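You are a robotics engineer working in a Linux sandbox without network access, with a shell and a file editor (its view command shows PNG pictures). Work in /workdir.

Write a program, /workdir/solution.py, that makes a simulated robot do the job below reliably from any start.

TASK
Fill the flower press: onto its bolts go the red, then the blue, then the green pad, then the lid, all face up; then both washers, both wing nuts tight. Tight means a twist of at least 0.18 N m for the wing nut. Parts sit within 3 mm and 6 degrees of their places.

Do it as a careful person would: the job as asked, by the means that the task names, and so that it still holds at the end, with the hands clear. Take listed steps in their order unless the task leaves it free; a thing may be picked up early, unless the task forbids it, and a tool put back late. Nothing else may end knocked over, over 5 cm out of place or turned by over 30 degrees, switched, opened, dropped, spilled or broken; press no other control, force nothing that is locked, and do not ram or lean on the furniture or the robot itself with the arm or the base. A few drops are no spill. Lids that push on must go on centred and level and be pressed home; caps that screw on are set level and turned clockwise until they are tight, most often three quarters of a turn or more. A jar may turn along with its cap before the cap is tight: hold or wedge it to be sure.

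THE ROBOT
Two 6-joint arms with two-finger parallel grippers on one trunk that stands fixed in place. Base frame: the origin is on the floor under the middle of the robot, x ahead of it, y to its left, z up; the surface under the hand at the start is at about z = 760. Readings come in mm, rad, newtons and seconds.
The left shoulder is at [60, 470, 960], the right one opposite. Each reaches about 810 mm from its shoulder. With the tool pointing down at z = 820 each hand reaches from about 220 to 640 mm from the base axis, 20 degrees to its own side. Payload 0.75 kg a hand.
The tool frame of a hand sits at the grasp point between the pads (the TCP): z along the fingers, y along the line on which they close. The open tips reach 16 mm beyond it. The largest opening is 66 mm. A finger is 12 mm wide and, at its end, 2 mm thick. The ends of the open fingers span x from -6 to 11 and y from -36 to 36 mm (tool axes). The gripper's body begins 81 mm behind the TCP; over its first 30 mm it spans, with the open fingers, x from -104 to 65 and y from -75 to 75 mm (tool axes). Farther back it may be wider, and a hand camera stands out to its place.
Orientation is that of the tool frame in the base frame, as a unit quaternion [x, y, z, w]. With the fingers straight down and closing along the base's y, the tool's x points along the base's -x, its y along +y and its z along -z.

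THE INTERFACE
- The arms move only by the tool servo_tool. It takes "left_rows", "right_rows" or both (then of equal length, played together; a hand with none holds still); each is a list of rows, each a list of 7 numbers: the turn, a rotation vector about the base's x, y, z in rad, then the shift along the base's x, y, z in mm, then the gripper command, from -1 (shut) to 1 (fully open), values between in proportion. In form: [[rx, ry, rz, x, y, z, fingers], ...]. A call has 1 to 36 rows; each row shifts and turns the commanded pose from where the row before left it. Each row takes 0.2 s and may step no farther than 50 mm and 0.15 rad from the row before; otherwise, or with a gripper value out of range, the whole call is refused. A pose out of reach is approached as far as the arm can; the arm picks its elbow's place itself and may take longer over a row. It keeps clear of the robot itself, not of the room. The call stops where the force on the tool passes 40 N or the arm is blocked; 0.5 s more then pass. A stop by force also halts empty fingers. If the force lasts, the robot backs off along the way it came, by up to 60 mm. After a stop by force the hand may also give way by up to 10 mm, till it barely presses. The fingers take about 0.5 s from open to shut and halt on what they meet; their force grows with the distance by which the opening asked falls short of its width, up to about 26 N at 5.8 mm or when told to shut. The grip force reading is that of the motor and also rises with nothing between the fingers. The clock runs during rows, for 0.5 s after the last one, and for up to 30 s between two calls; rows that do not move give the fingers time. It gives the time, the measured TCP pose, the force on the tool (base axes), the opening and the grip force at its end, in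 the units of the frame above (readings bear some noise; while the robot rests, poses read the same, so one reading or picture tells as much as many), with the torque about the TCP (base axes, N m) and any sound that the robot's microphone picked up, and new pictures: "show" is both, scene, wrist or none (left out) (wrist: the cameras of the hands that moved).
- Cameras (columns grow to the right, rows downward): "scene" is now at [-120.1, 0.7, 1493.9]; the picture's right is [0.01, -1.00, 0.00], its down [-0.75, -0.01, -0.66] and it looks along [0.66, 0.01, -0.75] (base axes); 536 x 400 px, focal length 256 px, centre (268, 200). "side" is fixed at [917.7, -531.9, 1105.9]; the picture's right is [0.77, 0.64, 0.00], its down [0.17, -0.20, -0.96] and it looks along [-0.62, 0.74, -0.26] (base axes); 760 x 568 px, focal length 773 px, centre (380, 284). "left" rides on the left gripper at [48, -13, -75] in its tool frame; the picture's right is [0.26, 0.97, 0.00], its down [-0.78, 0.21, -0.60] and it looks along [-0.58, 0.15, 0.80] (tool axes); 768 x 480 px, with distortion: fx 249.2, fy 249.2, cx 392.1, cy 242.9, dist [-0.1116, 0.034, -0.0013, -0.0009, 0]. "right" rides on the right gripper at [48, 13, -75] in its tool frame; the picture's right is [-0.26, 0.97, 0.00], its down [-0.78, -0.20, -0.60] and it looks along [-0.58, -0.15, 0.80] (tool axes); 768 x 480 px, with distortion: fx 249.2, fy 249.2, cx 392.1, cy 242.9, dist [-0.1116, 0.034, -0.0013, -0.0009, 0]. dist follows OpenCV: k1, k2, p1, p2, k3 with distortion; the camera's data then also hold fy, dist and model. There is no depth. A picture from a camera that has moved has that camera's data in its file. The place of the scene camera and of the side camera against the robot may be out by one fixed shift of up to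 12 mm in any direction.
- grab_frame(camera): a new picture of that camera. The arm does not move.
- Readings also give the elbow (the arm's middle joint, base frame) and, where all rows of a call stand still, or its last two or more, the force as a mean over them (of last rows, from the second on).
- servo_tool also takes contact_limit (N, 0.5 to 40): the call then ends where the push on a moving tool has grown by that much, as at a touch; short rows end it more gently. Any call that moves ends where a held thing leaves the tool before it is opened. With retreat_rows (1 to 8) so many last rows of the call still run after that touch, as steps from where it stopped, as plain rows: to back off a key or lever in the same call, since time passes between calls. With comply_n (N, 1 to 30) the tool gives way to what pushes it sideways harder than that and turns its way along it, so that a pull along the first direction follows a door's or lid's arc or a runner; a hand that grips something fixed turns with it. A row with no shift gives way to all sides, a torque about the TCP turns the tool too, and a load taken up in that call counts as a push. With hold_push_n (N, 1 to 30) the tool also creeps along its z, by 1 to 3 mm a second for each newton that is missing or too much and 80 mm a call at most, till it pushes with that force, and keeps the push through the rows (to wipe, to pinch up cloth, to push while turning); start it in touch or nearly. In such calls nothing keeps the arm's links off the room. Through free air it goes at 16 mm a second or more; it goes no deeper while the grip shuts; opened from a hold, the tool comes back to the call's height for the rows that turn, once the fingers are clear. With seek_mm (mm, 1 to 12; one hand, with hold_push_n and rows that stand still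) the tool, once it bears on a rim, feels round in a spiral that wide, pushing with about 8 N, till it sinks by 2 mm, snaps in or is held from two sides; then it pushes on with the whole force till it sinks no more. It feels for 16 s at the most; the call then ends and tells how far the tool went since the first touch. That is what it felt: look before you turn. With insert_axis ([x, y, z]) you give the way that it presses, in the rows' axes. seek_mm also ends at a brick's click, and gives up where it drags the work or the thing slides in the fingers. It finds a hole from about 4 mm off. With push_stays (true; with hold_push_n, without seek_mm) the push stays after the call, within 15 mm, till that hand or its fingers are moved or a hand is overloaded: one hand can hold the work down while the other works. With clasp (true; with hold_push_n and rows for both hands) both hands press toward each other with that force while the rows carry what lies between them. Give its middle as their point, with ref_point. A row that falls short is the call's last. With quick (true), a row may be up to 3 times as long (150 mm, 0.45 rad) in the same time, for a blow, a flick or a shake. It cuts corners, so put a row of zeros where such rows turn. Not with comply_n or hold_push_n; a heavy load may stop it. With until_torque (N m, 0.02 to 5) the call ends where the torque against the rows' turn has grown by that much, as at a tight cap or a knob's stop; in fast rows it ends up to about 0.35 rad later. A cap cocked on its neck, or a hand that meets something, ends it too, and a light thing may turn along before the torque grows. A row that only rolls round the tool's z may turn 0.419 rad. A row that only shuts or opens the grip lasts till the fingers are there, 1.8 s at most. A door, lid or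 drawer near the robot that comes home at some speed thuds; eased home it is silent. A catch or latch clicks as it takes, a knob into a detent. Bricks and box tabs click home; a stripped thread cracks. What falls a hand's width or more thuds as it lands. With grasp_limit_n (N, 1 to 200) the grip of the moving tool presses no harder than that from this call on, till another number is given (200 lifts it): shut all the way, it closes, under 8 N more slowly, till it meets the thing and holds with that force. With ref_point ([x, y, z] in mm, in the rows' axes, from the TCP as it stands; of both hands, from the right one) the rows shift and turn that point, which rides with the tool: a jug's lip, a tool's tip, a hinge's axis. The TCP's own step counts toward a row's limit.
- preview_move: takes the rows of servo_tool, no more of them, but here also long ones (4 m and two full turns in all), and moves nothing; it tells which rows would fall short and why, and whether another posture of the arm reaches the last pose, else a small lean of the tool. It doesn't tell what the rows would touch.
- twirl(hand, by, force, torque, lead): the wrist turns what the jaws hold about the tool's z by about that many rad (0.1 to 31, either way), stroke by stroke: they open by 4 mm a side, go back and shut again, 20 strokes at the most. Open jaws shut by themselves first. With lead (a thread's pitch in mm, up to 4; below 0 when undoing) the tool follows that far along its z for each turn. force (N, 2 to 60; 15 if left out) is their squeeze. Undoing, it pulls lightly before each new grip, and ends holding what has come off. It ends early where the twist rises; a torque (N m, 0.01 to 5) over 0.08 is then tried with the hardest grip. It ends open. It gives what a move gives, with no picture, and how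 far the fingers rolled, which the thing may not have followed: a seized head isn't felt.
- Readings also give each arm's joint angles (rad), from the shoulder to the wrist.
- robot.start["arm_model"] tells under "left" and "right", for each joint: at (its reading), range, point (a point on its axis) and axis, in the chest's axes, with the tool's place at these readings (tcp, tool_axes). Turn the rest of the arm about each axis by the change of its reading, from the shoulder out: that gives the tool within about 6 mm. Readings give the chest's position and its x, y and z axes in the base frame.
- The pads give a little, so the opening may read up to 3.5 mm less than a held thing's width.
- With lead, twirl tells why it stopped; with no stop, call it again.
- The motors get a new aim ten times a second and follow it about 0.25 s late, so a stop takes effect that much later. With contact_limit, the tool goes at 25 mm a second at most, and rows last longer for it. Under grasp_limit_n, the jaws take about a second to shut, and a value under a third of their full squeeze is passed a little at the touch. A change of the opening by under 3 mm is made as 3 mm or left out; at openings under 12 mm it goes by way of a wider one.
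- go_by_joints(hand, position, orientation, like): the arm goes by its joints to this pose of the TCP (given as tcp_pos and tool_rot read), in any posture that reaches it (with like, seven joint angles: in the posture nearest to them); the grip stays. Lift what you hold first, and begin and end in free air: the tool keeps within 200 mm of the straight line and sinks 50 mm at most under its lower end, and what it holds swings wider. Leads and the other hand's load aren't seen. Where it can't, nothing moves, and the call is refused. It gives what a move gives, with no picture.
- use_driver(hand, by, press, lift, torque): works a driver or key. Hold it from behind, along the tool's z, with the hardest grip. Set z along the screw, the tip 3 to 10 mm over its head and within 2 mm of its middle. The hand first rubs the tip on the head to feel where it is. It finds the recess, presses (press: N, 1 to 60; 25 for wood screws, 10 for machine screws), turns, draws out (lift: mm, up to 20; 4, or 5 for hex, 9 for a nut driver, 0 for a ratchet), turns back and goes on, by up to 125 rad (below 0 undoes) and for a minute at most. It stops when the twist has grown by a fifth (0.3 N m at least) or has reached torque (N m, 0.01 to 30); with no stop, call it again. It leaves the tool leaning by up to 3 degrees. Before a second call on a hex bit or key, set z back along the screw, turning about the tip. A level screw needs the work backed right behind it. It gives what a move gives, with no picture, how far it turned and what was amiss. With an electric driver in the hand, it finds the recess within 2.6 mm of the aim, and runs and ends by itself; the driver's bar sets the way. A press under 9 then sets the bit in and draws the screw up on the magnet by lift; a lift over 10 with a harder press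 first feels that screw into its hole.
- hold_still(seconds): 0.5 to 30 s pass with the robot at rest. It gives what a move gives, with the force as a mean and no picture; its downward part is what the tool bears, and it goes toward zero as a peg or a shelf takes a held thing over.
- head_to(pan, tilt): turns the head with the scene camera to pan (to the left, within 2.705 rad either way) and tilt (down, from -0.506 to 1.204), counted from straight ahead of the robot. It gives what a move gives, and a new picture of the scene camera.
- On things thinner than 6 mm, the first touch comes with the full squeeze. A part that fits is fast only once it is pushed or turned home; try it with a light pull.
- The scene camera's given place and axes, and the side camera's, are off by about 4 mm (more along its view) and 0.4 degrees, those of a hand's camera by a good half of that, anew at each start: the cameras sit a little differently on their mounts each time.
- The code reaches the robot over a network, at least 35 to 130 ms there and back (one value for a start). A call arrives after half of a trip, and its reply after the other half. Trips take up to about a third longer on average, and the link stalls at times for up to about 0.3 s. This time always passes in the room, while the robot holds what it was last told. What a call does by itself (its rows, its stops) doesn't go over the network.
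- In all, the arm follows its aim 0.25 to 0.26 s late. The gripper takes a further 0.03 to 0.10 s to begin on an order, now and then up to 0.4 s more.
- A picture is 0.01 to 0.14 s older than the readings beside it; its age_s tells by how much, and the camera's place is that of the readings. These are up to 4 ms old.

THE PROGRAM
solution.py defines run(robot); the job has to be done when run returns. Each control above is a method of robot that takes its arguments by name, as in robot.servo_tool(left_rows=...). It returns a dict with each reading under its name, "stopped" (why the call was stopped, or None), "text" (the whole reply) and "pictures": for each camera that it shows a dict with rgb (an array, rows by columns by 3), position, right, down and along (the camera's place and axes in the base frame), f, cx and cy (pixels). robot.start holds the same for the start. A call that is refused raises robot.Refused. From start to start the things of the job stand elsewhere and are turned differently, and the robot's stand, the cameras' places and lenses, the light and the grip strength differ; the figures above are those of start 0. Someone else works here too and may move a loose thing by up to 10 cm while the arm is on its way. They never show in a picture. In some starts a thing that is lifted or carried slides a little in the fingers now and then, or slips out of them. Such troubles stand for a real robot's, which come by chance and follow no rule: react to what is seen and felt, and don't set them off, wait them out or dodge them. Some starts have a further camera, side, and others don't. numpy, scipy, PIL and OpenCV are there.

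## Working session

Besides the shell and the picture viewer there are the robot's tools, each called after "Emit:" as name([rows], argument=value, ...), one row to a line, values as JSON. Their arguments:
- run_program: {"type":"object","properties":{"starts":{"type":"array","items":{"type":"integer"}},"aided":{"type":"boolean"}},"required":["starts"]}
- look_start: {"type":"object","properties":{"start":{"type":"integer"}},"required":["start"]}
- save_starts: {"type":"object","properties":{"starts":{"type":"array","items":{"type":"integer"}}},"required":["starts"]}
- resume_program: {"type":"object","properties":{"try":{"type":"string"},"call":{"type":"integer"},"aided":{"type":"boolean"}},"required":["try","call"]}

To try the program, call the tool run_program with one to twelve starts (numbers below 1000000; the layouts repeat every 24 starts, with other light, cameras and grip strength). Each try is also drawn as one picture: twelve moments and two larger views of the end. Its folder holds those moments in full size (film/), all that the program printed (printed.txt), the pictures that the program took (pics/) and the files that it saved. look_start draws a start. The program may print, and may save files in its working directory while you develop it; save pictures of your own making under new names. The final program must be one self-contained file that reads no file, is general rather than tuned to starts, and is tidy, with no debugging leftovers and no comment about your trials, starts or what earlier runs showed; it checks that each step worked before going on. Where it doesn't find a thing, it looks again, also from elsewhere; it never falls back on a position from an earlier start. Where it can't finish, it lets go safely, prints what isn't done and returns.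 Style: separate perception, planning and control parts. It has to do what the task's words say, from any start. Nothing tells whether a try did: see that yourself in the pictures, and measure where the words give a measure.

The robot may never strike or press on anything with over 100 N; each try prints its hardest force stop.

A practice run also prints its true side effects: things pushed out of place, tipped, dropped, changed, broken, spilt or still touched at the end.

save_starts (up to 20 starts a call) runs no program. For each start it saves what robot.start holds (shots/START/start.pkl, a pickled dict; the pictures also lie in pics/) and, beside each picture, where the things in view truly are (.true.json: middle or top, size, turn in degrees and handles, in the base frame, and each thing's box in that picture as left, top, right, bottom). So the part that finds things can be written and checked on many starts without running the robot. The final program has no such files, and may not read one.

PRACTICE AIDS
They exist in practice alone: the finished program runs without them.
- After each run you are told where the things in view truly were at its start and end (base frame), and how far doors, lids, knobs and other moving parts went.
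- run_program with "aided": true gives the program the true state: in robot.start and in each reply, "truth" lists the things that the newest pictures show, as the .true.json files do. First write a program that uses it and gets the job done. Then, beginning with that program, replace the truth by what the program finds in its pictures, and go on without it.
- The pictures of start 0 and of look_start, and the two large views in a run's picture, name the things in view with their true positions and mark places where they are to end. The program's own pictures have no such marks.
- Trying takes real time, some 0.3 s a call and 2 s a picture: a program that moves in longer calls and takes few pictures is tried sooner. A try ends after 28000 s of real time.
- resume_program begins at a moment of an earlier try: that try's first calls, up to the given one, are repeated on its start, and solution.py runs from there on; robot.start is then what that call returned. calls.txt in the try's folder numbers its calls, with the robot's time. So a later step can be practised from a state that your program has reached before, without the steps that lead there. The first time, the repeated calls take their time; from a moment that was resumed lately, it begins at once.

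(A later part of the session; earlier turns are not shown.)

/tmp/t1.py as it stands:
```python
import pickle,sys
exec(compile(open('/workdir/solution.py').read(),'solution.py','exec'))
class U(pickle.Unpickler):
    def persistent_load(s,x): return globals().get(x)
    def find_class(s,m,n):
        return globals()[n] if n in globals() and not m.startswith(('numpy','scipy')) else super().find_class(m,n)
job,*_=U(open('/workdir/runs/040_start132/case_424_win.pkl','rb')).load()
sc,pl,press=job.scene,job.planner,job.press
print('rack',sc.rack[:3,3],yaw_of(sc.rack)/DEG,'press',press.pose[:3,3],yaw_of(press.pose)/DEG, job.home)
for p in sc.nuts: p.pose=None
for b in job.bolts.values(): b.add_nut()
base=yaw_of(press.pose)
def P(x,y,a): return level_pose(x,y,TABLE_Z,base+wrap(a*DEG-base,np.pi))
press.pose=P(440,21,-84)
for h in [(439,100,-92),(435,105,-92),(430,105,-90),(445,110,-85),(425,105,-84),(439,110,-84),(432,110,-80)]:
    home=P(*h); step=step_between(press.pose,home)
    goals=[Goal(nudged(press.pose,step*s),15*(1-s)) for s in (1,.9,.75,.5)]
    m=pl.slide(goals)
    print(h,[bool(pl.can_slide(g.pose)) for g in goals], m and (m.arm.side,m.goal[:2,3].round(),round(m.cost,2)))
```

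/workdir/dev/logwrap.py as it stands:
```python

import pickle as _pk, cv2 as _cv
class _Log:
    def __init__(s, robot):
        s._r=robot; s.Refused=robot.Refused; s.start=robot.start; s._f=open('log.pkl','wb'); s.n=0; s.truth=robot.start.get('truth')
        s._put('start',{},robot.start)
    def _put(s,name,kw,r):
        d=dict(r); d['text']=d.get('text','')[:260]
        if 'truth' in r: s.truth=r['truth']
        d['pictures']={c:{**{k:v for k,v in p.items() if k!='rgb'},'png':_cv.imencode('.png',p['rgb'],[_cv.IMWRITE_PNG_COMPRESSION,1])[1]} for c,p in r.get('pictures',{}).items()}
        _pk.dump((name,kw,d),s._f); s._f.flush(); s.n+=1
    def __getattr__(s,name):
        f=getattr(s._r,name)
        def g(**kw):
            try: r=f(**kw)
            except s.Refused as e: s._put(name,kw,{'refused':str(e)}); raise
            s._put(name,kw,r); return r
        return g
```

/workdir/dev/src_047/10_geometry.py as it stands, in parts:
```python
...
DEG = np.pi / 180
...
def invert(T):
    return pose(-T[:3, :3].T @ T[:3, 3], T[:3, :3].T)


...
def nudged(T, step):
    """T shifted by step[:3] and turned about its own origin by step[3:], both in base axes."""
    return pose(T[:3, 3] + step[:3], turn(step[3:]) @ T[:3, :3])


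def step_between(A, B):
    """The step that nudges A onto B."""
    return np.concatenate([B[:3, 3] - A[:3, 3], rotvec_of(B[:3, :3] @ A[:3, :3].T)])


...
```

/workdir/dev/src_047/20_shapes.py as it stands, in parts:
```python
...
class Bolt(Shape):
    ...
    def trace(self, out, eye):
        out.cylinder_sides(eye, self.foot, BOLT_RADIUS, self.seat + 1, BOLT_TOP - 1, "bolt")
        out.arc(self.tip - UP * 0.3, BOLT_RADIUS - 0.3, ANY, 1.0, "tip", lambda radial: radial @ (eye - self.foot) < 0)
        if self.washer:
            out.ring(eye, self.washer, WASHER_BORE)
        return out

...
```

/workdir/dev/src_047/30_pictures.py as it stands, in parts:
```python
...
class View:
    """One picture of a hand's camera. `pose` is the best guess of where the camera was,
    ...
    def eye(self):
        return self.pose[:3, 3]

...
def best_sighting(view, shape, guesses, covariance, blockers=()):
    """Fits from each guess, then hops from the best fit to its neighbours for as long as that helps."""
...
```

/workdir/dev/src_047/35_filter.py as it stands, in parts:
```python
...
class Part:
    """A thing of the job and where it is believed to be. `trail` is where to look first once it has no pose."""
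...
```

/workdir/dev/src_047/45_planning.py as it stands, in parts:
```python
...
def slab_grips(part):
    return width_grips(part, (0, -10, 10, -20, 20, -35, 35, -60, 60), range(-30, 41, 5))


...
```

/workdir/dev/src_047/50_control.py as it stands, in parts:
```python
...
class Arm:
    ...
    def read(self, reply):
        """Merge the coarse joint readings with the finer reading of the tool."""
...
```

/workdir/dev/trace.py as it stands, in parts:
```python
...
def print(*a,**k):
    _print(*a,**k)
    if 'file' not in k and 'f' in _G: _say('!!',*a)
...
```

```bash
cd /workdir; cat > dev/wipe.py <<'E'
import numpy as np
from scipy.spatial.transform import Rotation as Ro
def run(robot):
    S={'r':robot.start,'g':2*42/66-1}
    def go(rot=(0,0,0),d=(0,0,0),n=5,g=None,**k):
        if g is not None: S['g']=2*g/66-1
        S['r']=robot.servo_tool(right_rows=[list(np.array(rot)/n)+list(np.array(d)/n)+[S['g']]]*n,**k); return S['r']
    R=lambda:Ro.from_quat(S['r']['right_tool_rot']).as_matrix()
    tip=lambda:np.array(S['r']['right_tcp_pos'])+R()@[3,0,15.8]
    def say(m): print(m,tip().round(1),S['r']['right_force'],S['r']['right_opening'],S['r'].get('stopped'))
    def stuck():
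        go(g=4,n=4); o=S['r']['right_opening']; go(g=42,n=4); print('probe opening',o); return o>7
    say('start'); print(R().round(2)); z0=tip()[2]
    robot.grab_frame(camera='right')
    for kind in KINDS:
        y=R()[:,1]*[1,1,0]; x=np.cross(y,[0,0,1.])
        if kind=='probe': stuck(); continue
        if kind[0]=='A':
            go(d=(0,0,-45-kind[1]),n=10); say('down'); go(d=y*kind[2],n=5); say('drag'); go(d=(0,0,45+kind[1])); go(d=-y*kind[2])
        if kind[0]=='B':
            p=list(R()@[3,0,15.8]); go(rot=y*kind[2],n=6,ref_point=p); go(d=(0,0,-45-kind[1]),n=10); say('down'); robot.grab_frame(camera='right'); go(d=(0,0,45+kind[1])); go(rot=-y*kind[2],n=6,ref_point=list(R()@[3,0,15.8]))
        if kind[0]=='C':
            go(d=(0,0,-45-kind[1]),n=10); say('down'); go(rot=(0,0,kind[2]),n=5,ref_point=list(R()@[3,21,15.8])); say('twist'); go(d=(0,0,45+kind[1])); go(rot=(0,0,-kind[2]))
        robot.hold_still(seconds=.5); robot.grab_frame(camera='right'); print(kind)
        if not stuck(): break
E
(cat dev/wipe.py; echo "KINDS=['probe',('A',5,15),('B',5,.5),('B',5,-.5),('C',5,.6)]") > solution.py
```

```text
(no output)
```

Emit:
resume_program(try="048_start179", call=400)

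```text
start 179: the program ran to its end; ended at 882 s after 29 calls; force stops 0; side effects: none; picture: runs/049_start179/film.png
truly, at the start (base frame, mm): flower press base middle [491.0, 126.0, 794.0], turned -88.0 degrees; poppy pad middle [338.0, 5.0, 777.0], turned -90.0 degrees; cornflower pad middle [416.0, 219.0, 777.0], turned -90.0 degrees; blotter pad middle [338.0, 219.0, 777.0], turned -90.0 degrees; flower press lid middle [416.0, 5.0, 779.0], turned -90.0 degrees; thick washer middle [502.0, 257.0, 763.0], turned -91.0 degrees; thick washer middle [430.0, -197.0, 763.0], turned -153.0 degrees; wing nut middle [593.0, 193.0, 766.0], turned 82.0 degrees; wing nut middle [497.0, -67.0, 766.0], turned -140.0 degrees; drying board middle [377.0, 112.0, 766.0], turned -90.0 degrees
truly, at the end (base frame, mm): flower press base middle [488.0, 128.0, 794.0], turned -88.0 degrees; poppy pad middle [488.0, 129.0, 778.0], turned -88.0 degrees; cornflower pad middle [487.0, 129.0, 787.0], turned 92.0 degrees; blotter pad middle [488.0, 127.0, 796.0], turned 92.0 degrees; flower press lid middle [488.0, 128.0, 807.0], turned -88.0 degrees; thick washer middle [485.0, 201.0, 816.0], turned -50.0 degrees; thick washer middle [491.0, 54.0, 816.0], turned -45.0 degrees; wing nut middle [565.0, 273.0, 769.0], turned -30.0 degrees; wing nut middle [477.0, -171.0, 766.0], turned -127.0 degrees; sketchbook cover middle [749.0, -240.0, 762.0], turned to 180.0 degrees (shut 0.0, open 180.0); round brush middle [614.0, -475.0, 775.0], turned 90.0 degrees; drying board middle [377.0, 112.0, 766.0], turned -90.0 degrees; large paper block middle [805.0, -15.0, 765.0], turned -87.0 degrees; sketchbook middle [752.0, -465.0, 769.0], turned -89.0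 degrees; painted page middle [752.0, -469.0, 769.0], turned to -0.0 degrees (shut 0.0, open 180.0)
truly, parts that move: sketchbook cover turns from 0 (shut) to 180 (open) degrees: 180 at the start, 180 to 180 on the way, 180 at the end; painted page turns from 0 (shut) to 180 (open) degrees: -0 at the start, -0 to -0 on the way, -0 at the end
start [ 498.2 -193.   808. ] [0.2, 0.0, -0.2] 42.1 None
[[-0.81 -0.57  0.1 ]
 [-0.56  0.82  0.14]
 [-0.17  0.06 -0.98]]
probe opening 10.3
down [ 501.6 -190.8  772.4] [0.1, 0.3, 1.3] 42.4 None
drag [ 493.2 -179.4  770.1] [0.8, -0.2, 0.7] 42.4 None
('A', 5, 15)
probe opening 10.3
down [ 501.7 -191.5  770.4] [1.4, 1.1, 0.6] 42.3 None
('B', 5, 0.5)
probe opening 10.3
down [ 501.2 -190.3  773.3] [-0.9, 0.7, 1.4] 42.3 None
('B', 5, -0.5)
probe opening 4.6
```

```bash
cd /workdir; cp dev/solution_048.py solution.py; ls runs | tail -1
```

```text
049_start179
```

```bash
cd /workdir; (cat dev/wipe.py; echo "KINDS=[('A',18,0),('A',18,20),('A',18,-20),('C',18,.6)]") > solution.py
```

```text
(no output)
```

Emit:
resume_program(try="048_start179", call=400)

```text
start 179: the program ran to its end; ended at 841 s after 9 calls; force stops 0; side effects: none; picture: runs/050_start179/film.png
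truly, at the start (base frame, mm): flower press base middle [491.0, 126.0, 794.0], turned -88.0 degrees; poppy pad middle [338.0, 5.0, 777.0], turned -90.0 degrees; cornflower pad middle [416.0, 219.0, 777.0], turned -90.0 degrees; blotter pad middle [338.0, 219.0, 777.0], turned -90.0 degrees; flower press lid middle [416.0, 5.0, 779.0], turned -90.0 degrees; thick washer middle [502.0, 257.0, 763.0], turned -91.0 degrees; thick washer middle [430.0, -197.0, 763.0], turned -153.0 degrees; wing nut middle [593.0, 193.0, 766.0], turned 82.0 degrees; wing nut middle [497.0, -67.0, 766.0], turned -140.0 degrees; drying board middle [377.0, 112.0, 766.0], turned -90.0 degrees
truly, at the end (base frame, mm): flower press base middle [488.0, 128.0, 794.0], turned -88.0 degrees; poppy pad middle [488.0, 129.0, 778.0], turned -88.0 degrees; cornflower pad middle [487.0, 129.0, 787.0], turned 92.0 degrees; blotter pad middle [488.0, 127.0, 796.0], turned 92.0 degrees; flower press lid middle [488.0, 128.0, 807.0], turned -88.0 degrees; thick washer middle [485.0, 201.0, 816.0], turned -50.0 degrees; thick washer middle [491.0, 54.0, 816.0], turned -45.0 degrees; wing nut middle [565.0, 273.0, 769.0], turned -30.0 degrees; wing nut middle [483.0, -178.0, 766.0], turned -127.0 degrees; sketchbook cover middle [749.0, -240.0, 762.0], turned to 180.0 degrees (shut 0.0, open 180.0); round brush middle [614.0, -475.0, 775.0], turned 90.0 degrees; drying board middle [377.0, 112.0, 766.0], turned -90.0 degrees; large paper block middle [805.0, -15.0, 765.0], turned -87.0 degrees; sketchbook middle [752.0, -465.0, 769.0], turned -89.0 degrees; painted page middle [752.0, -469.0, 769.0], turned to -0.0 degrees (shut 0.0, open 180.0)
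truly, parts that move: sketchbook cover turns from 0 (shut) to 180 (open) degrees: 180 at the start, 180 to 180 on the way, 180 at the end; painted page turns from 0 (shut) to 180 (open) degrees: -0 at the start, -0 to -0 on the way, -0 at the end
start [ 498.2 -193.   808. ] [0.2, 0.0, -0.2] 42.1 None
[[-0.81 -0.57  0.1 ]
 [-0.56  0.82  0.14]
 [-0.17  0.06 -0.98]]
down [ 501.8 -188.9  762.8] [-1.0, -0.5, 5.7] 42.3 None
drag [ 501.8 -188.7  762.5] [-1.8, 0.3, 7.0] 42.3 None
('A', 18, 0)
probe opening 4.2
```

```bash
cd /workdir; cp dev/solution_048.py solution.py; python3 - <<'E'
import cv2,glob,numpy as np
rows=[]
for r in ('049','050'):
    t=[cv2.resize(cv2.imread(f)[90:300,320:560],(280,245)) for f in sorted(glob.glob('runs/%s_start179/pics/*_right.png'%r))][-6:]
    rows.append(np.hstack(t+[t[0]*0]*(6-len(t))))
cv2.imwrite('viz/a.png',np.vstack(rows))
E
```

```text
(no output)
```

View /workdir/viz/a.png

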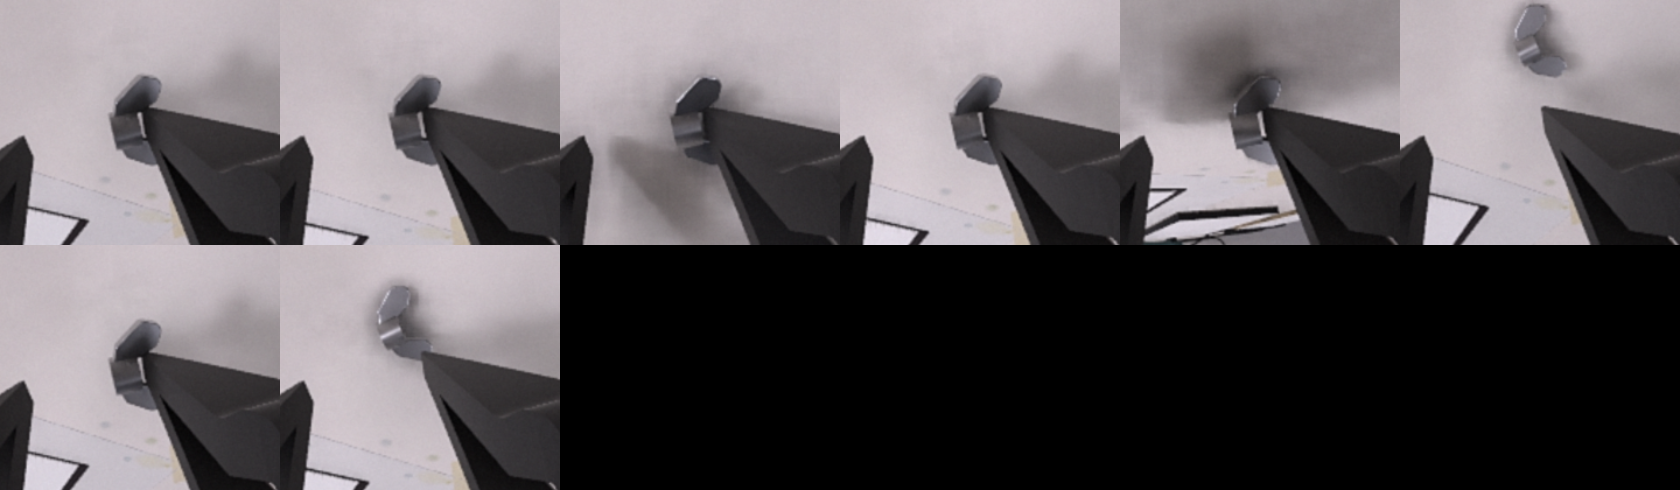

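```bash
cd /workdir; cat > solution.py <<'E'
def run(robot):
    s = robot.start
    print({k: s[k] for k in ("clock", "left_tcp_pos", "left_tool_rot", "left_force", "left_wrist_torque", "left_opening") if k in s})
    r = robot.grab_frame(camera="left")
    for t in r.get("truth") or []:
        if any(w in str(t.get("name")) for w in ("base", "cornflower")): print(t)
E
```

```text
(no output)
```

Emit:
resume_program(try="048_start180", call=221, aided=true)

```text
start 180: the program ran to its end; ended at 488 s after 1 calls; force stops 0; side effects: press cornflower is still touched; picture: runs/051_start180/film.png
truly, at the start (base frame, mm): flower press base middle [439.0, 100.0, 794.0], turned -92.0 degrees; poppy pad middle [284.0, -4.0, 777.0], turned -89.0 degrees; cornflower pad middle [358.0, 212.0, 777.0], turned -89.0 degrees; blotter pad middle [280.0, 210.0, 777.0], turned -89.0 degrees; flower press lid middle [452.0, -35.0, 774.0], turned 177.0 degrees; thick washer middle [466.0, 219.0, 763.0], turned -97.0 degrees; thick washer middle [461.0, -167.0, 763.0], turned 112.0 degrees; wing nut middle [525.0, 200.0, 766.0], turned -44.0 degrees; wing nut middle [308.0, -144.0, 766.0], turned -13.0 degrees; drying board middle [321.0, 104.0, 766.0], turned -89.0 degrees
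truly, at the end (base frame, mm): flower press base middle [438.0, 101.0, 794.0], turned -92.0 degrees; poppy pad middle [438.0, 100.0, 778.0], turned 88.0 degrees; cornflower pad middle [439.0, 101.0, 833.0], turned 88.0 degrees; blotter pad middle [280.0, 210.0, 777.0], turned -89.0 degrees; flower press lid middle [452.0, -35.0, 774.0], turned 177.0 degrees; thick washer middle [466.0, 219.0, 763.0], turned -97.0 degrees; thick washer middle [461.0, -167.0, 763.0], turned 112.0 degrees; wing nut middle [525.0, 200.0, 766.0], turned -44.0 degrees; wing nut middle [308.0, -144.0, 766.0], turned -13.0 degrees; drying board middle [321.0, 104.0, 766.0], turned -89.0 degrees; large paper block middle [755.0, -15.0, 765.0], turned -87.0 degrees; sketch block middle [775.0, 190.0, 764.0], turned -95.0 degrees; round brush middle [564.0, -475.0, 775.0], turned 90.0 degrees; sketchbook cover middle [699.0, -240.0, 762.0], turned to 180.0 degrees (shut 0.0, open 180.0)
truly, parts that move: sketchbook cover turns from 0 (shut) to 180 (open) degrees: 180 at the start, 180 to 180 on the way, 180 at the end; painted page turns from 0 (shut) to 180 (open) degrees: -0 at the start, -0 to -0 on the way, -0 at the end
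{'clock': 488.0, 'left_tcp_pos': [440.6, 104.6, 841.0], 'left_tool_rot': [0.689, 0.713, -0.111, 0.064], 'left_force': [-2.2, 1.0, 0.7], 'left_wrist_torque': [-0.18, -0.02, 0.08], 'left_opening': 49.0}
{'name': 'flower press base', 'centre': [438.0, 101.0, 794.0], 'size': [180.0, 50.0, 69.0], 'yaw': -92.0, 'tilt': 0, 'foot_top_z': [760.0, 829.0]}
{'name': 'cornflower pad', 'centre': [439.0, 101.0, 833.0], 'size': [180.0, 50.0, 9.0], 'yaw': 88.0, 'tilt': 0, 'foot_top_z': [828.0, 838.0]}
```

Emit:
resume_program(try="048_start180", call=225, aided=true)

```text
start 180: the program ran to its end; ended at 498 s after 1 calls; force stops 0; side effects: press cornflower is still touched; picture: runs/052_start180/film.png
truly, at the start (base frame, mm): flower press base middle [439.0, 100.0, 794.0], turned -92.0 degrees; poppy pad middle [284.0, -4.0, 777.0], turned -89.0 degrees; cornflower pad middle [358.0, 212.0, 777.0], turned -89.0 degrees; blotter pad middle [280.0, 210.0, 777.0], turned -89.0 degrees; flower press lid middle [452.0, -35.0, 774.0], turned 177.0 degrees; thick washer middle [466.0, 219.0, 763.0], turned -97.0 degrees; thick washer middle [461.0, -167.0, 763.0], turned 112.0 degrees; wing nut middle [525.0, 200.0, 766.0], turned -44.0 degrees; wing nut middle [308.0, -144.0, 766.0], turned -13.0 degrees; drying board middle [321.0, 104.0, 766.0], turned -89.0 degrees
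truly, at the end (base frame, mm): flower press base middle [445.0, 96.0, 794.0], turned -94.0 degrees; poppy pad middle [445.0, 95.0, 779.0], turned 87.0 degrees; cornflower pad middle [450.0, 97.0, 816.0], turned 89.0 degrees; blotter pad middle [280.0, 210.0, 777.0], turned -89.0 degrees; flower press lid middle [452.0, -35.0, 774.0], turned 177.0 degrees; thick washer middle [466.0, 219.0, 763.0], turned -97.0 degrees; thick washer middle [461.0, -167.0, 763.0], turned 112.0 degrees; wing nut middle [525.0, 200.0, 766.0], turned -44.0 degrees; wing nut middle [308.0, -144.0, 766.0], turned -13.0 degrees; drying board middle [321.0, 104.0, 766.0], turned -89.0 degrees; large paper block middle [755.0, -15.0, 765.0], turned -87.0 degrees; sketch block middle [775.0, 190.0, 764.0], turned -95.0 degrees; round brush middle [564.0, -475.0, 775.0], turned 90.0 degrees; sketchbook cover middle [699.0, -240.0, 762.0], turned to 180.0 degrees (shut 0.0, open 180.0)
truly, parts that move: sketchbook cover turns from 0 (shut) to 180 (open) degrees: 180 at the start, 180 to 180 on the way, 180 at the end
{'clock': 498.0, 'left_tcp_pos': [451.9, 100.6, 822.8], 'left_tool_rot': [0.682, 0.716, -0.116, 0.097], 'left_force': [-7.1, 7.0, 18.7], 'left_wrist_torque': [0.15, 0.37, -0.06], 'left_opening': 49.0}
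{'name': 'flower press base', 'centre': [445.0, 96.0, 794.0], 'size': [180.0, 50.0, 69.0], 'yaw': -94.0, 'tilt': 0, 'foot_top_z': [760.0, 829.0]}
{'name': 'cornflower pad', 'centre': [450.0, 98.0, 816.0], 'size': [180.0, 50.0, 9.0], 'yaw': 89.0, 'tilt': 13, 'foot_top_z': [790.0, 842.0]}
```

```bash
cd /workdir; cp solution.py dev/probe2.py; cp dev/solution_048.py solution.py; python3 - <<'E'
import cv2,glob,numpy as np
fs=['runs/048_start180/pics/226_left.png','runs/048_start180/pics/259_left.png',sorted(glob.glob('runs/052_start180/pics/*_left.png'))[-1]]
cv2.imwrite('viz/a.png',np.hstack([cv2.resize(cv2.imread(f)[0:380,240:640],None,fx=1.4,fy=1.4,interpolation=cv2.INTER_CUBIC) for f in fs]))
E
```

```text
(no output)
```

View /workdir/viz/a.png

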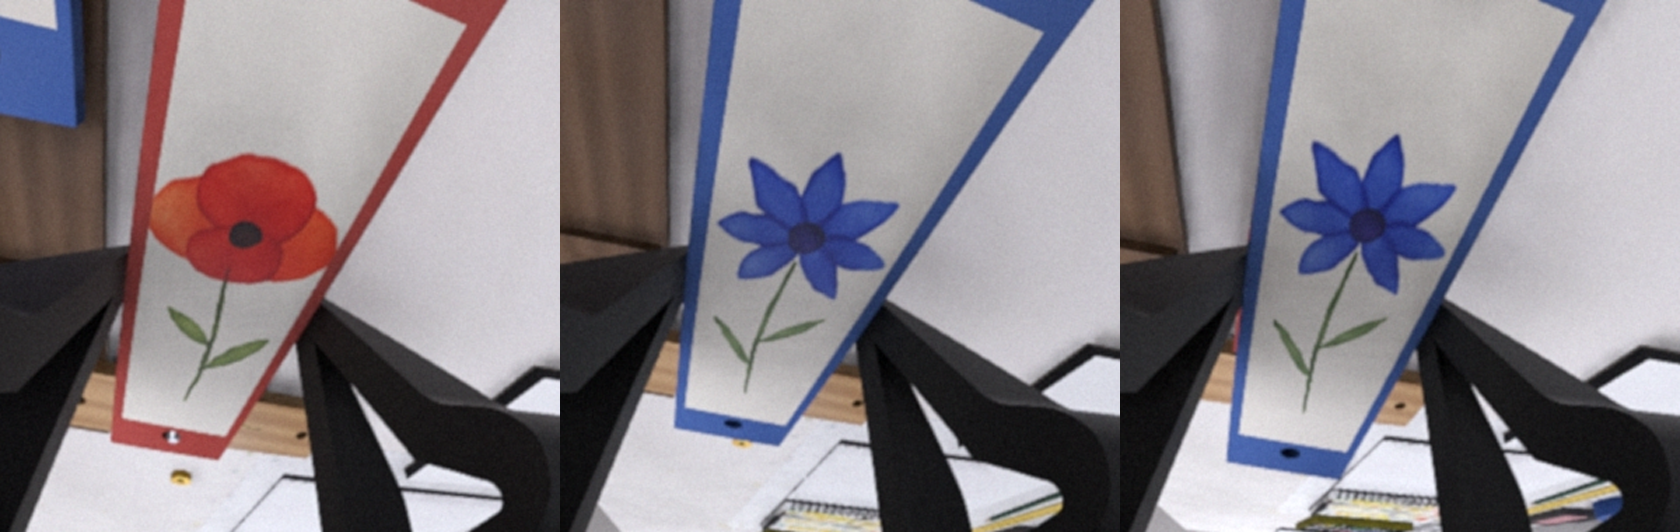

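```bash
cd /workdir; grep -n "def held_pose" -A34 src/40_scene.py | cut -d- -f2-; grep -n "^class View" -A28 src/30_pictures.py | cut -d- -f2-; grep -n "^def fit\|^class Fit\|^def match\|^def refine\|^Match" src/*.py; grep -n "^class Slab" -A40 src/20_shapes.py | cut -d- -f2-
```

```text
291:    def held_pose(self, view, shape, expected):
        """The pose of a held part in the tool's frame, or None, and whether it has slid from the expected one."""
        own = View(view.raw, view.camera, None, None)
        own.pose, own.clear = view.camera.mount, view.clear
        firm = best_sighting(own, shape, [expected], np.diag([0.8, 0.25, 0.6, 0.02, 0.03, 0.03]) ** 2)
        if firm.support < shape.least_support + 0.2:
            pitch = 8 / shape.size
            starts = [nudged(expected, np.array([x, 0, z, 0, angle, 0]))
                      for x, z, angle in itertools.product((-4, 0, 4), (0, 3), (-2 * pitch, -pitch, 0, pitch, 2 * pitch))]
            loose = best_sighting(own, shape, starts, np.diag([3, 0.4, 2, 0.06, pitch, 0.06]) ** 2)
            if loose.support > max(firm.support + 0.12, 0.8 * shape.least_support):
                return loose.pose, True
        return (firm.pose if firm.support > 0.8 * shape.least_support else None), False

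    # ---- The first look around, while the arms' errors are still unknown

    def _discover(self, view, part):
        shape, blockers = part.shape, self.blockers(view, part)
        for spot in self._spots([view], part)[:2]:
            for T, freedom in self._guesses(view, part, spot, 80):
                if view.colour_share(shape, T, blockers) < 0.4 or view.sees(apply(T, shape.face), blockers).mean() < 0.7:
                    continue
                sighting = best_sighting(view, shape, [T], self.estimator.doubt(T[:3, 3]) + freedom, blockers)
                if sighting.support > 0.58 and sighting.support_of("hole", "bolt") > 0.5:
                    found = level_pose(*sighting.pose[:2, 3], T[2, 3], yaw_of(sighting.pose))
                    self.estimator.put(part, found, spread(50, 0.2, 0.002, 0.3))
                    if self.estimator.absorb(part, sighting):
                        return
                    part.pose = None

    def study(self, view):
        """Learn the arm's errors from the pads and the press in a view. Until the rack is placed, add new ones."""
        self.estimator.begin(view)
        marks = *self.pads, self.press
        known = [part for part in marks if part.pose is not None and np.linalg.norm(part.middle - view.eye) < 330]
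91:class View:
    """One picture of a hand's camera. `pose` is the best guess of where the camera was,
    and `in_the_way` holds shape and pose of the other hand and of what this one carried."""

    def __init__(self, raw, camera, q, opening, in_the_way=()):
        self.raw, self.camera, self.side, self.q, self.pose = raw, camera, camera.side, q, None
        self.clear, self.in_the_way = camera.clear_pixels(opening), list(in_the_way)
        shown = self.rgb[self.clear][::7]
        pale = shown[np.argsort(shown.min(1))[-len(shown) // 4:]]
        self.white = np.median(pale, 0)
        self.grain = max(float(np.median(np.linalg.norm(np.diff(self.tones, axis=1), axis=2)[self.clear[:, 1:]])), 1.0)

    @functools.lru_cache(maxsize=4)
    def _smoothed(self):
        rgb = cv2.GaussianBlur(self.raw.astype(np.float32), (0, 0), 0.6)
        return rgb, cv2.cvtColor(rgb, cv2.COLOR_RGB2YCrCb) * np.float32([1, 1.4, 1.4])

    @property
    def rgb(self):
        return self._smoothed()[0]

    @property
    def tones(self):
        return self._smoothed()[1]

    @property
    def eye(self):
        return self.pose[:3, 3]

src/30_pictures.py:269:def match_poses(view, shape, guesses, radius, count):
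src/40_scene.py:12:Match = namedtuple("Match", "support pose covariance")
194:class Slab(Shape):
    """A pad, with a paper window in a coloured frame, or the wooden lid with its painted sprig.
    Only on the top do more than `least_print` of the points in `field` show the `print_colour`."""

    def __init__(self, colour):
        self.colour, self.paper = colour, colour != "wood"
        self.height, self.print_colour, self.least_print = (PAD_HEIGHT, "paper", 0.3) if self.paper else (LID_HEIGHT, "sprig", 0.04)
        self.solids = [Prism.board(SLAB_LENGTH, SLAB_WIDTH, 0, self.height)]
        self.middle = UP * self.height
        along = (-84, -78, -72, 72, 78, 84) if self.paper else np.linspace(-84, 84, 15)
        self.face = np.array([(x, y, self.height) for x in along for y in (-19, -11, 11, 19)])
        self.field = np.array([(x, y, self.height) for x in range(-45, 46, 3) for y in range(-15, 16, 3)])

    def turned_over(self, T):
        return T @ pose(self.middle, turn(X_AXIS * np.pi))

    def outline(self, eye):
        out, top_shows = Outline(), eye[2] > self.height / 2
        out.prism(eye, self.solids[0], 4.0, 1.0, "side")
        for x in (-BOLT_X, BOLT_X):
            out.arc(self.middle * top_shows + X_AXIS * x, HOLE_RADIUS, ANY, 1.0, "hole")
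        if self.paper and top_shows:
            window = Prism.board(PAPER_LENGTH, PAPER_WIDTH, self.height, self.height + 1)
            for a, b, normal in zip(window.corners, np.roll(window.corners, -1, 0), window.normals[2:]):
                out.line(a, b, 4.0, normal, BRIGHT_INSIDE, 1.0, "paper")
        return out.done()


class Bolt(Shape):
    """One bolt, in the frame of the press; it is bare from the height `seat` up."""

    size, least_support = 4 * BOLT_RADIUS, 0.4

    def __init__(self, x):
        self.foot, self.seat, self.washer = X_AXIS * x, BASE_HEIGHT, None
        self.tip = self.foot + UP * BOLT_TOP
        self.solids = [Cylinder(self.foot, BOLT_RADIUS, BOLT_TOP)]

    def add_washer(self):
        self.washer = Cylinder(self.foot + UP * self.seat, WASHER_RADIUS, WASHER_HEIGHT)
        self.solids.append(self.washer)
```

```bash
cd /workdir; export OMP_NUM_THREADS=1 OPENBLAS_NUM_THREADS=1; sed -n '/^class Sighting/,/^def match_poses/p' src/30_pictures.py | head -120; cat > /tmp/t3.py <<'E'
exec(open('/tmp/t1.py').read().split("print('rack'")[0])
np.set_printoptions(precision=2,suppress=True,linewidth=200)
cam=job.hands.cameras['left']
def V(n,run='048_start180'): return View(cv2.imread('/workdir/runs/%s/pics/%03d_left.png'%(run,n))[...,::-1].copy(),cam,None,49.0)
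def free(v,shape,exp):
    own=View(v.raw,v.camera,None,None); own.pose,own.clear=cam.mount,v.clear
    starts=[nudged(exp,np.array([x,0,z,0,a,0])) for x,z,a in itertools.product((-8,-4,0,4,8),(-3,0,3),(-.1,-.05,0,.05,.1))]
    return best_sighting(own,shape,starts,np.diag([3,.4,2,.06,.05,.06])**2),best_sighting(own,shape,[exp],np.diag([0.8,0.25,0.6,0.02,0.03,0.03])**2)
if __name__=='__main__':
  for pad,ns in ((sc.pads[1],(250,253,259)),(sc.pads[0],(119,123,135,145,153,164,169,173,179)),(sc.pads[0],(215,218,226))):
    p=Part('x',pad.shape,np.eye(4))
    c=[invert(g.tool) for g in slab_grips(p) if g.cost<1.2]
    v=V(ns[0]); own=View(v.raw,cam,None,None); own.pose,own.clear=cam.mount,v.clear
    exp=best_sighting(own,pad.shape,c,np.diag([3,.4,2,.06,.05,.06])**2).pose
    print(pad.name,exp[:3,3],np.arcsin(exp[0,2])/DEG)
    for n in ns:
        a,b=free(V(n),pad.shape,exp)
        print(n,'loose %.2f'%a.support,step_between(exp,a.pose)*[1,1,1,57,57,57],'firm %.2f'%b.support,step_between(exp,b.pose)*[1,1,1,57,57,57],pad.shape.least_support)
E
python3 /tmp/t3.py
```

```text
class Sighting:
    """A shape fitted to the edges in one view; beforehand its pose is `guess`, with the given covariance."""

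    PIXEL_NOISE, SWELL_NOISE = 0.35, 0.15

    def __init__(self, view, shape, start, guess, covariance, blockers=()):
        self.pose, self.support, self.amount = start, 0.0, 0.0
        prior = np.linalg.inv(covariance)
        for reach in (4, 3, 2, 1.5, 1.5):
            edges = view.expected_edges(shape, self.pose, blockers)
            if len(edges.point) < 8:
                self.support = self.amount = 0.0
                return
            offset, clearness = view.nearest_edges(edges, reach)
            weight = edges.weight * clearness / (1 + (offset / (0.35 * reach)) ** 2)
            self._edges, self._offset, self._weight = edges, offset, weight
            self._agreement = clearness * np.exp(-0.5 * (offset / 0.7) ** 2)
            self.in_camera = invert(view.pose) @ self.pose
            rows, values = self.equations()
            self.pose = nudged(self.pose, np.linalg.solve(rows.T @ rows + prior,
                                                          rows.T @ values + prior @ step_between(self.pose, guess)))
        self.amount = float(self._edges.weight.sum())
        self.support = self.support_of()

    def support_of(self, *parts):
        """The share of the expected edges, or of some parts of them, that the picture bears out."""
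        weight = self._edges.weight * (np.isin(self._edges.part, parts) if parts else 1.0)
        return float(weight @ self._agreement / (weight.sum() + 0.5))

    def equations(self):
        """Six equations of unit noise for the step from the fitted pose to the true one."""
        weight = self._weight / self.PIXEL_NOISE ** 2
        table = np.column_stack([np.ones(len(weight)), self._edges.jacobian, self._offset]) * np.sqrt(weight)[:, None]
        reduced = np.linalg.qr(np.vstack([table, np.eye(1, 8) / self.SWELL_NOISE]), mode="r")
        return reduced[1:7, 1:7], reduced[1:7, 7]

    def neighbours(self, covariance):
        """Poses whose outlines lie a few pixels off this one, in the directions that the covariance allows."""
        root = np.linalg.cholesky(covariance)
        _, effects, directions = np.linalg.svd(self._edges.jacobian @ root / np.sqrt(len(self._offset)), False)
        return [nudged(self.pose, root @ direction * sign * min(2.5 / effect, 2))
                for effect, direction in zip(effects, directions) if effect > 0.5 for sign in (-1, 1)]


def best_sighting(view, shape, guesses, covariance, blockers=()):
    """Fits from each guess, then hops from the best fit to its neighbours for as long as that helps."""
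    best, guess = max(((Sighting(view, shape, T, T, covariance, blockers), T) for T in guesses),
                      key=lambda pair: pair[0].support)
    for _ in range(3):
        if not 0.15 < best.support < 0.85:
            break
        hop = max([best] + [Sighting(view, shape, T, guess, covariance, blockers) for T in best.neighbours(covariance)],
                  key=lambda sighting: sighting.support)
        gain, best = hop.support - best.support, hop
        if gain < 0.02:
            break
    return best


def finger_sighting(camera, pictures):
    """The open fingers, which are what stays dark in all the pictures: first their silhouette, then their exact edges."""
    shape, play = OpenFingers(), spread(3, 3, 0.006, 0.006)
    brightest = pictures.max(0)
    silhouette, mean = (View(rgb, camera, None, None) for rgb in (np.maximum(brightest, brightest.max() / 2), pictures.mean(0)))
    silhouette.pose = mean.pose = camera.mount
    shifts = itertools.product(range(-6, 7, 2), range(-6, 7, 2), range(-12, 13, 4))
    rough = best_sighting(silhouette, shape, [pose(camera.mount[:3, :3] @ shift) for shift in shifts], play)
    return Sighting(mean, shape, rough.pose, pose(rough.pose[:3, 3]), play)


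def direction_field(tones, floor):
    """Per pixel the doubled direction of the colour gradient, of length about 1 on an edge and 0 off it."""
    gx, gy = (cv2.Sobel(tones, cv2.CV_32F, *order, scale=1 / 8) for order in ((0, 1), (1, 0)))
    xx, xy, yy = (gx * gx).sum(2), (gx * gy).sum(2), (gy * gy).sum(2)
    energy = xx + yy
    return np.stack([xx - yy, 2 * xy], 2) / (0.5 * (energy + cv2.dilate(energy, np.ones((3, 3)))) + floor ** 2)[..., None]


def seen_at(eye, points, z):
    """Where the sight lines down through the points meet the level plane at the height z."""
    rays = points - eye
    return eye + rays * (z - eye[2]) / np.minimum(rays[:, 2:], -1)


def match_poses(view, shape, guesses, radius, count):
blue pad [ 5.93  1.96 13.45] -14.844356052380752
250 loose 0.75 [ 0.01  0.01  0.04 -0.06 -0.02  0.02] firm 0.76 [ 0.01  0.01  0.03 -0.06 -0.02  0.01] 0.6
253 loose 0.77 [ 0.    0.02  0.02  0.07 -0.02 -0.01] firm 0.76 [ 0.01  0.03  0.01  0.05  0.01 -0.01] 0.6
259 loose 0.78 [-0.05  0.02 -0.04 -0.09 -0.43  0.  ] firm 0.78 [-0.06  0.02 -0.07 -0.06 -0.42 -0.01] 0.6
red pad [ 5.51  1.93 13.27] -9.899843846679195
119 loose 0.74 [-0.02  0.02  0.04 -0.23 -0.02  0.04] firm 0.74 [-0.02  0.02  0.04 -0.18 -0.    0.03] 0.6
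123 loose 0.77 [-0.03  0.05 -0.   -0.3  -0.    0.03] firm 0.77 [-0.05  0.03 -0.1  -0.21  0.05  0.03] 0.6
135 loose 0.78 [-0.27  0.03 -0.22 -0.31 -4.56 -0.03] firm 0.47 [ 0.46 -0.25  2.3  -0.84 -1.65  0.46] 0.6
145 loose 0.79 [-1.33  0.08  0.14 -0.65 -7.19 -0.04] firm 0.47 [ 0.42 -0.32  2.64 -0.35  0.32  0.91] 0.6
153 loose 0.79 [-0.5   0.04 -0.44 -0.43 -8.08 -0.04] firm 0.46 [ 4.24 -0.22  2.61 -0.59 -1.97  0.69] 0.6
164 loose 0.62 [ 21.5    0.12   1.28  -0.8  -12.27  -0.08] firm 0.45 [ 1.51 -0.27  2.24 -0.17 -4.08  0.92] 0.6
169 loose 0.53 [12.83 -0.18  2.37 -0.46 -9.12  0.35] firm 0.45 [ 4.38 -0.15  2.24 -0.28 -5.22  0.7 ] 0.6
173 loose 0.50 [11.51 -0.19  2.83 -0.51 -8.83  0.36] firm 0.44 [ 1.94 -0.19  1.89 -0.1  -4.02  0.96] 0.6
179 loose 0.64 [ 21.51   0.13   2.46  -0.62 -15.68  -0.05] firm 0.37 [ 1.52 -0.15  2.21 -1.17 -2.83  1.64] 0.6
red pad [ 5.6   1.97 13.79] -9.675971425721224
215 loose 0.78 [ 0.01  0.01  0.03 -0.11 -0.01  0.02] firm 0.78 [ 0.    0.02  0.01 -0.09  0.02  0.01] 0.6
218 loose 0.77 [-0.    0.01 -0.06  0.02  0.04  0.01] firm 0.77 [-0.02  0.01 -0.08 -0.    0.06  0.02] 0.6
226 loose 0.75 [ 0.01  0.01  0.03  0.1  -0.02 -0.01] firm 0.75 [ 0.    0.01  0.02  0.08 -0.01 -0.01] 0.6
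```

```bash
cd /workdir; md5sum solution.py; grep -n "^HOLE_RADIUS\|HOLE_RADIUS,\|^BOLT_\|BOLT_RADIUS,.*=" src/20_shapes.py | head -4; python3 - <<'E'
import glob,re,collections,numpy as np
out=collections.defaultdict(list); multi=[]
for f in sorted(glob.glob('runs/03[3-9]*/trace.txt')+glob.glob('runs/040*/trace.txt')):
    kind=None; seq=[]; cur=[]
    def flush(end):
        global seq,cur
        if cur: seq.append(cur)
        if seq and kind:
            out[kind].append((seq,end))
            if kind=='slab' and (len(seq)>1 or end!='ok' or len(seq[0])and seq[0][-1]<5): multi.append((f[5:-10],end,[s for s in seq]))
        seq=[];cur=[]
    for l in open(f):
        if ' pick ' in l: flush('?'); kind='nut' if 'wing nut' in l else 'washer' if 'washer' in l else 'slab'
        elif '_touch_down' in l:
            if cur: seq.append(cur)
            cur=[]
        elif 'depth_on ->' in l: cur.append(float(l.split()[-1]))
        elif ' let_go ' in l: flush('ok')
        elif '!! Setback' in l: flush(l.split(': ',1)[1][:34].strip())
for k in ('slab','washer'):
    fin=np.array([s[-1][-1] for s,e in out[k] if e=='ok']); miss=np.array([t[-1] for s,e in out[k] for t in s[:-1]])
    print(k,len(out[k]),'final',np.percentile(fin,[0,2,10,50,90,100]).round(1),'misses',len(miss),np.percentile(miss,[0,10,50,90,100]).round(1),collections.Counter(e for s,e in out[k]))
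for m in multi: print(m[0],m[1],' '.join('/'.join(map(str,s)) for s in m[2])[:90])
E
```

```text
9f7391c7282db5211b0530169add73a0  solution.py
11:BOLT_X, BOLT_RADIUS, BOLT_TOP = 74.0, 3.0, 68.6
12:HOLE_RADIUS = 4.0
214:            out.arc(self.middle * top_shows + X_AXIS * x, HOLE_RADIUS, ANY, 1.0, "hole")
slab 205 final [ 3.2  4.2  5.8  7.3  9.1 13.8] misses 40 [-1.7 -1.4 -0.8  0.6  2.5] Counter({'ok': 204, 'the blue pad sticks on the bolts': 1})
washer 92 final [ 4.1  4.6  6.   8.1  9.6 11.2] misses 21 [-1.6 -1.1 -0.8  0.1  2.1] Counter({'ok': 91, 'the washer has tipped in the finge': 1})
033_start29 ok 2.5 5.8
033_start33 ok -0.8 -1.3 -0.8 8.1
033_start49 ok 0.5 0.6 0.7 0.8 8.3
033_start49 the blue pad sticks on the bolts 6.6
033_start50 ok 4.8
033_start51 ok -0.2 7.4
034_start74 ok 4.8
034_start77 ok 3.8
034_start80 ok 4.2
034_start85 ok 3.8
034_start90 ok -1.2 -1.1 7.5
035_start103 ok -1.3 3.2
035_start103 ok -1.3 -1.2 5.2
035_start108 ok -0.7 -0.6 -0.6 8.7
035_start108 ok 4.9
035_start111 ok 3.8
036_start105 ok -0.2 7.1
036_start110 ok -0.4 7.3
036_start110 ok -0.9 -0.8 -0.9 5.9
037_start112 ok 0.2 8.0
039_start120 ok 4.4
040_start132 ok 3.3/0.1 1.2/1.1 0.6/-0.2 2.7/5.9
040_start132 ok 3.9/0.1 7.2/7.4
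040_start132 ok 3.6/-0.9 -1.1/-1.4 -1.3/-1.2 6.5/6.4
040_start132 ok -0.9/-1.0 -0.9/-1.0 7.3/7.4
040_start134 ok -3.8/-1.4 5.9/5.9
040_start135 ok -1.9/-1.5 7.9/7.6
040_start135 ok -1.4/-1.7 -1.3/-1.3 -1.5/-1.4 -1.5/-1.5 -0.2/-0.8 -0.7/-0.5 -0.4/6.9
040_start142 ok 4.7/4.5
```

```bash
cd /workdir; ls; ls src dev; wc -l src/*; md5sum solution.py dev/solution_048.py; cat dev/build.sh; cat dev/ed.py
```

```text
cases
dev
pics
runs
shots
solution.py
src
start0
viz
dev:
__pycache__
ba0.py
ba1.py
build.sh
cal.pkl
core.py
core0.py
drops.py
dry.py
ed.py
em.py
exp_base.py
film.py
grab.py
hard.py
kin.py
last.py
lg.py
logwrap.py
mkexp.sh
mm.py
montage.py
ov.py
play.py
pp.py
probe.py
probe2.py
rl.py
sag.py
sag2.py
sag3.py
sh.py
shapes_old.py
solution_041.py
solution_048.py
src_047
trace.py
transplant.py
wipe.py

src:
00_head.py
10_geometry.py
15_kinematics.py
20_shapes.py
30_pictures.py
35_filter.py
40_scene.py
45_planning.py
46_planner.py
50_control.py
60_looking.py
65_handling.py
70_job.py
    21 src/00_head.py
   112 src/10_geometry.py
    75 src/15_kinematics.py
   409 src/20_shapes.py
   347 src/30_pictures.py
   138 src/35_filter.py
   370 src/40_scene.py
   130 src/45_planning.py
   337 src/46_planner.py
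   200 src/50_control.py
   144 src/60_looking.py
   345 src/65_handling.py
   205 src/70_job.py
  2833 total
9f7391c7282db5211b0530169add73a0  solution.py
9f7391c7282db5211b0530169add73a0  dev/solution_048.py
#!/bin/bash
cd /workdir; cat src/*.py > solution.py
if [ "$1" != clean ]; then cat dev/logwrap.py dev/trace.py $1 >> solution.py; fi
python3 -m pyflakes solution.py 2>/dev/null; python3 -c "import solution" && wc solution.py; rm -rf __pycache__
def sub(f,a,b):
    import glob
    f=glob.glob('/workdir/src/%s*'%f)[0] if '/' not in f else f
    s=open(f).read(); assert s.count(a)==1,(f,s.count(a),a); open(f,'w').write(s.replace(a,b))
def redef(f,name,new):
    "replace a whole def or class"
    import glob,ast
    f=glob.glob('/workdir/src/%s*'%f)[0]; s=open(f).read(); L=s.split('\n')
    cls,_,fn=name.rpartition('.'); t=ast.parse(s)
    if cls: t=[n for n in t.body if getattr(n,'name',0)==cls][0]
    ns=[n for n in ast.walk(t) if isinstance(n,(ast.FunctionDef,ast.ClassDef)) and n.name==fn]; assert len(ns)==1,(name,len(ns)); n=ns[0]
    a=min([n.lineno]+[d.lineno for d in n.decorator_list])-1
    if new.strip(): L[a:n.end_lineno]=new.strip('\n').split('\n')
    else: L[a:n.end_lineno+1]=[]
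    open(f,'w').write('\n'.join(L))
```

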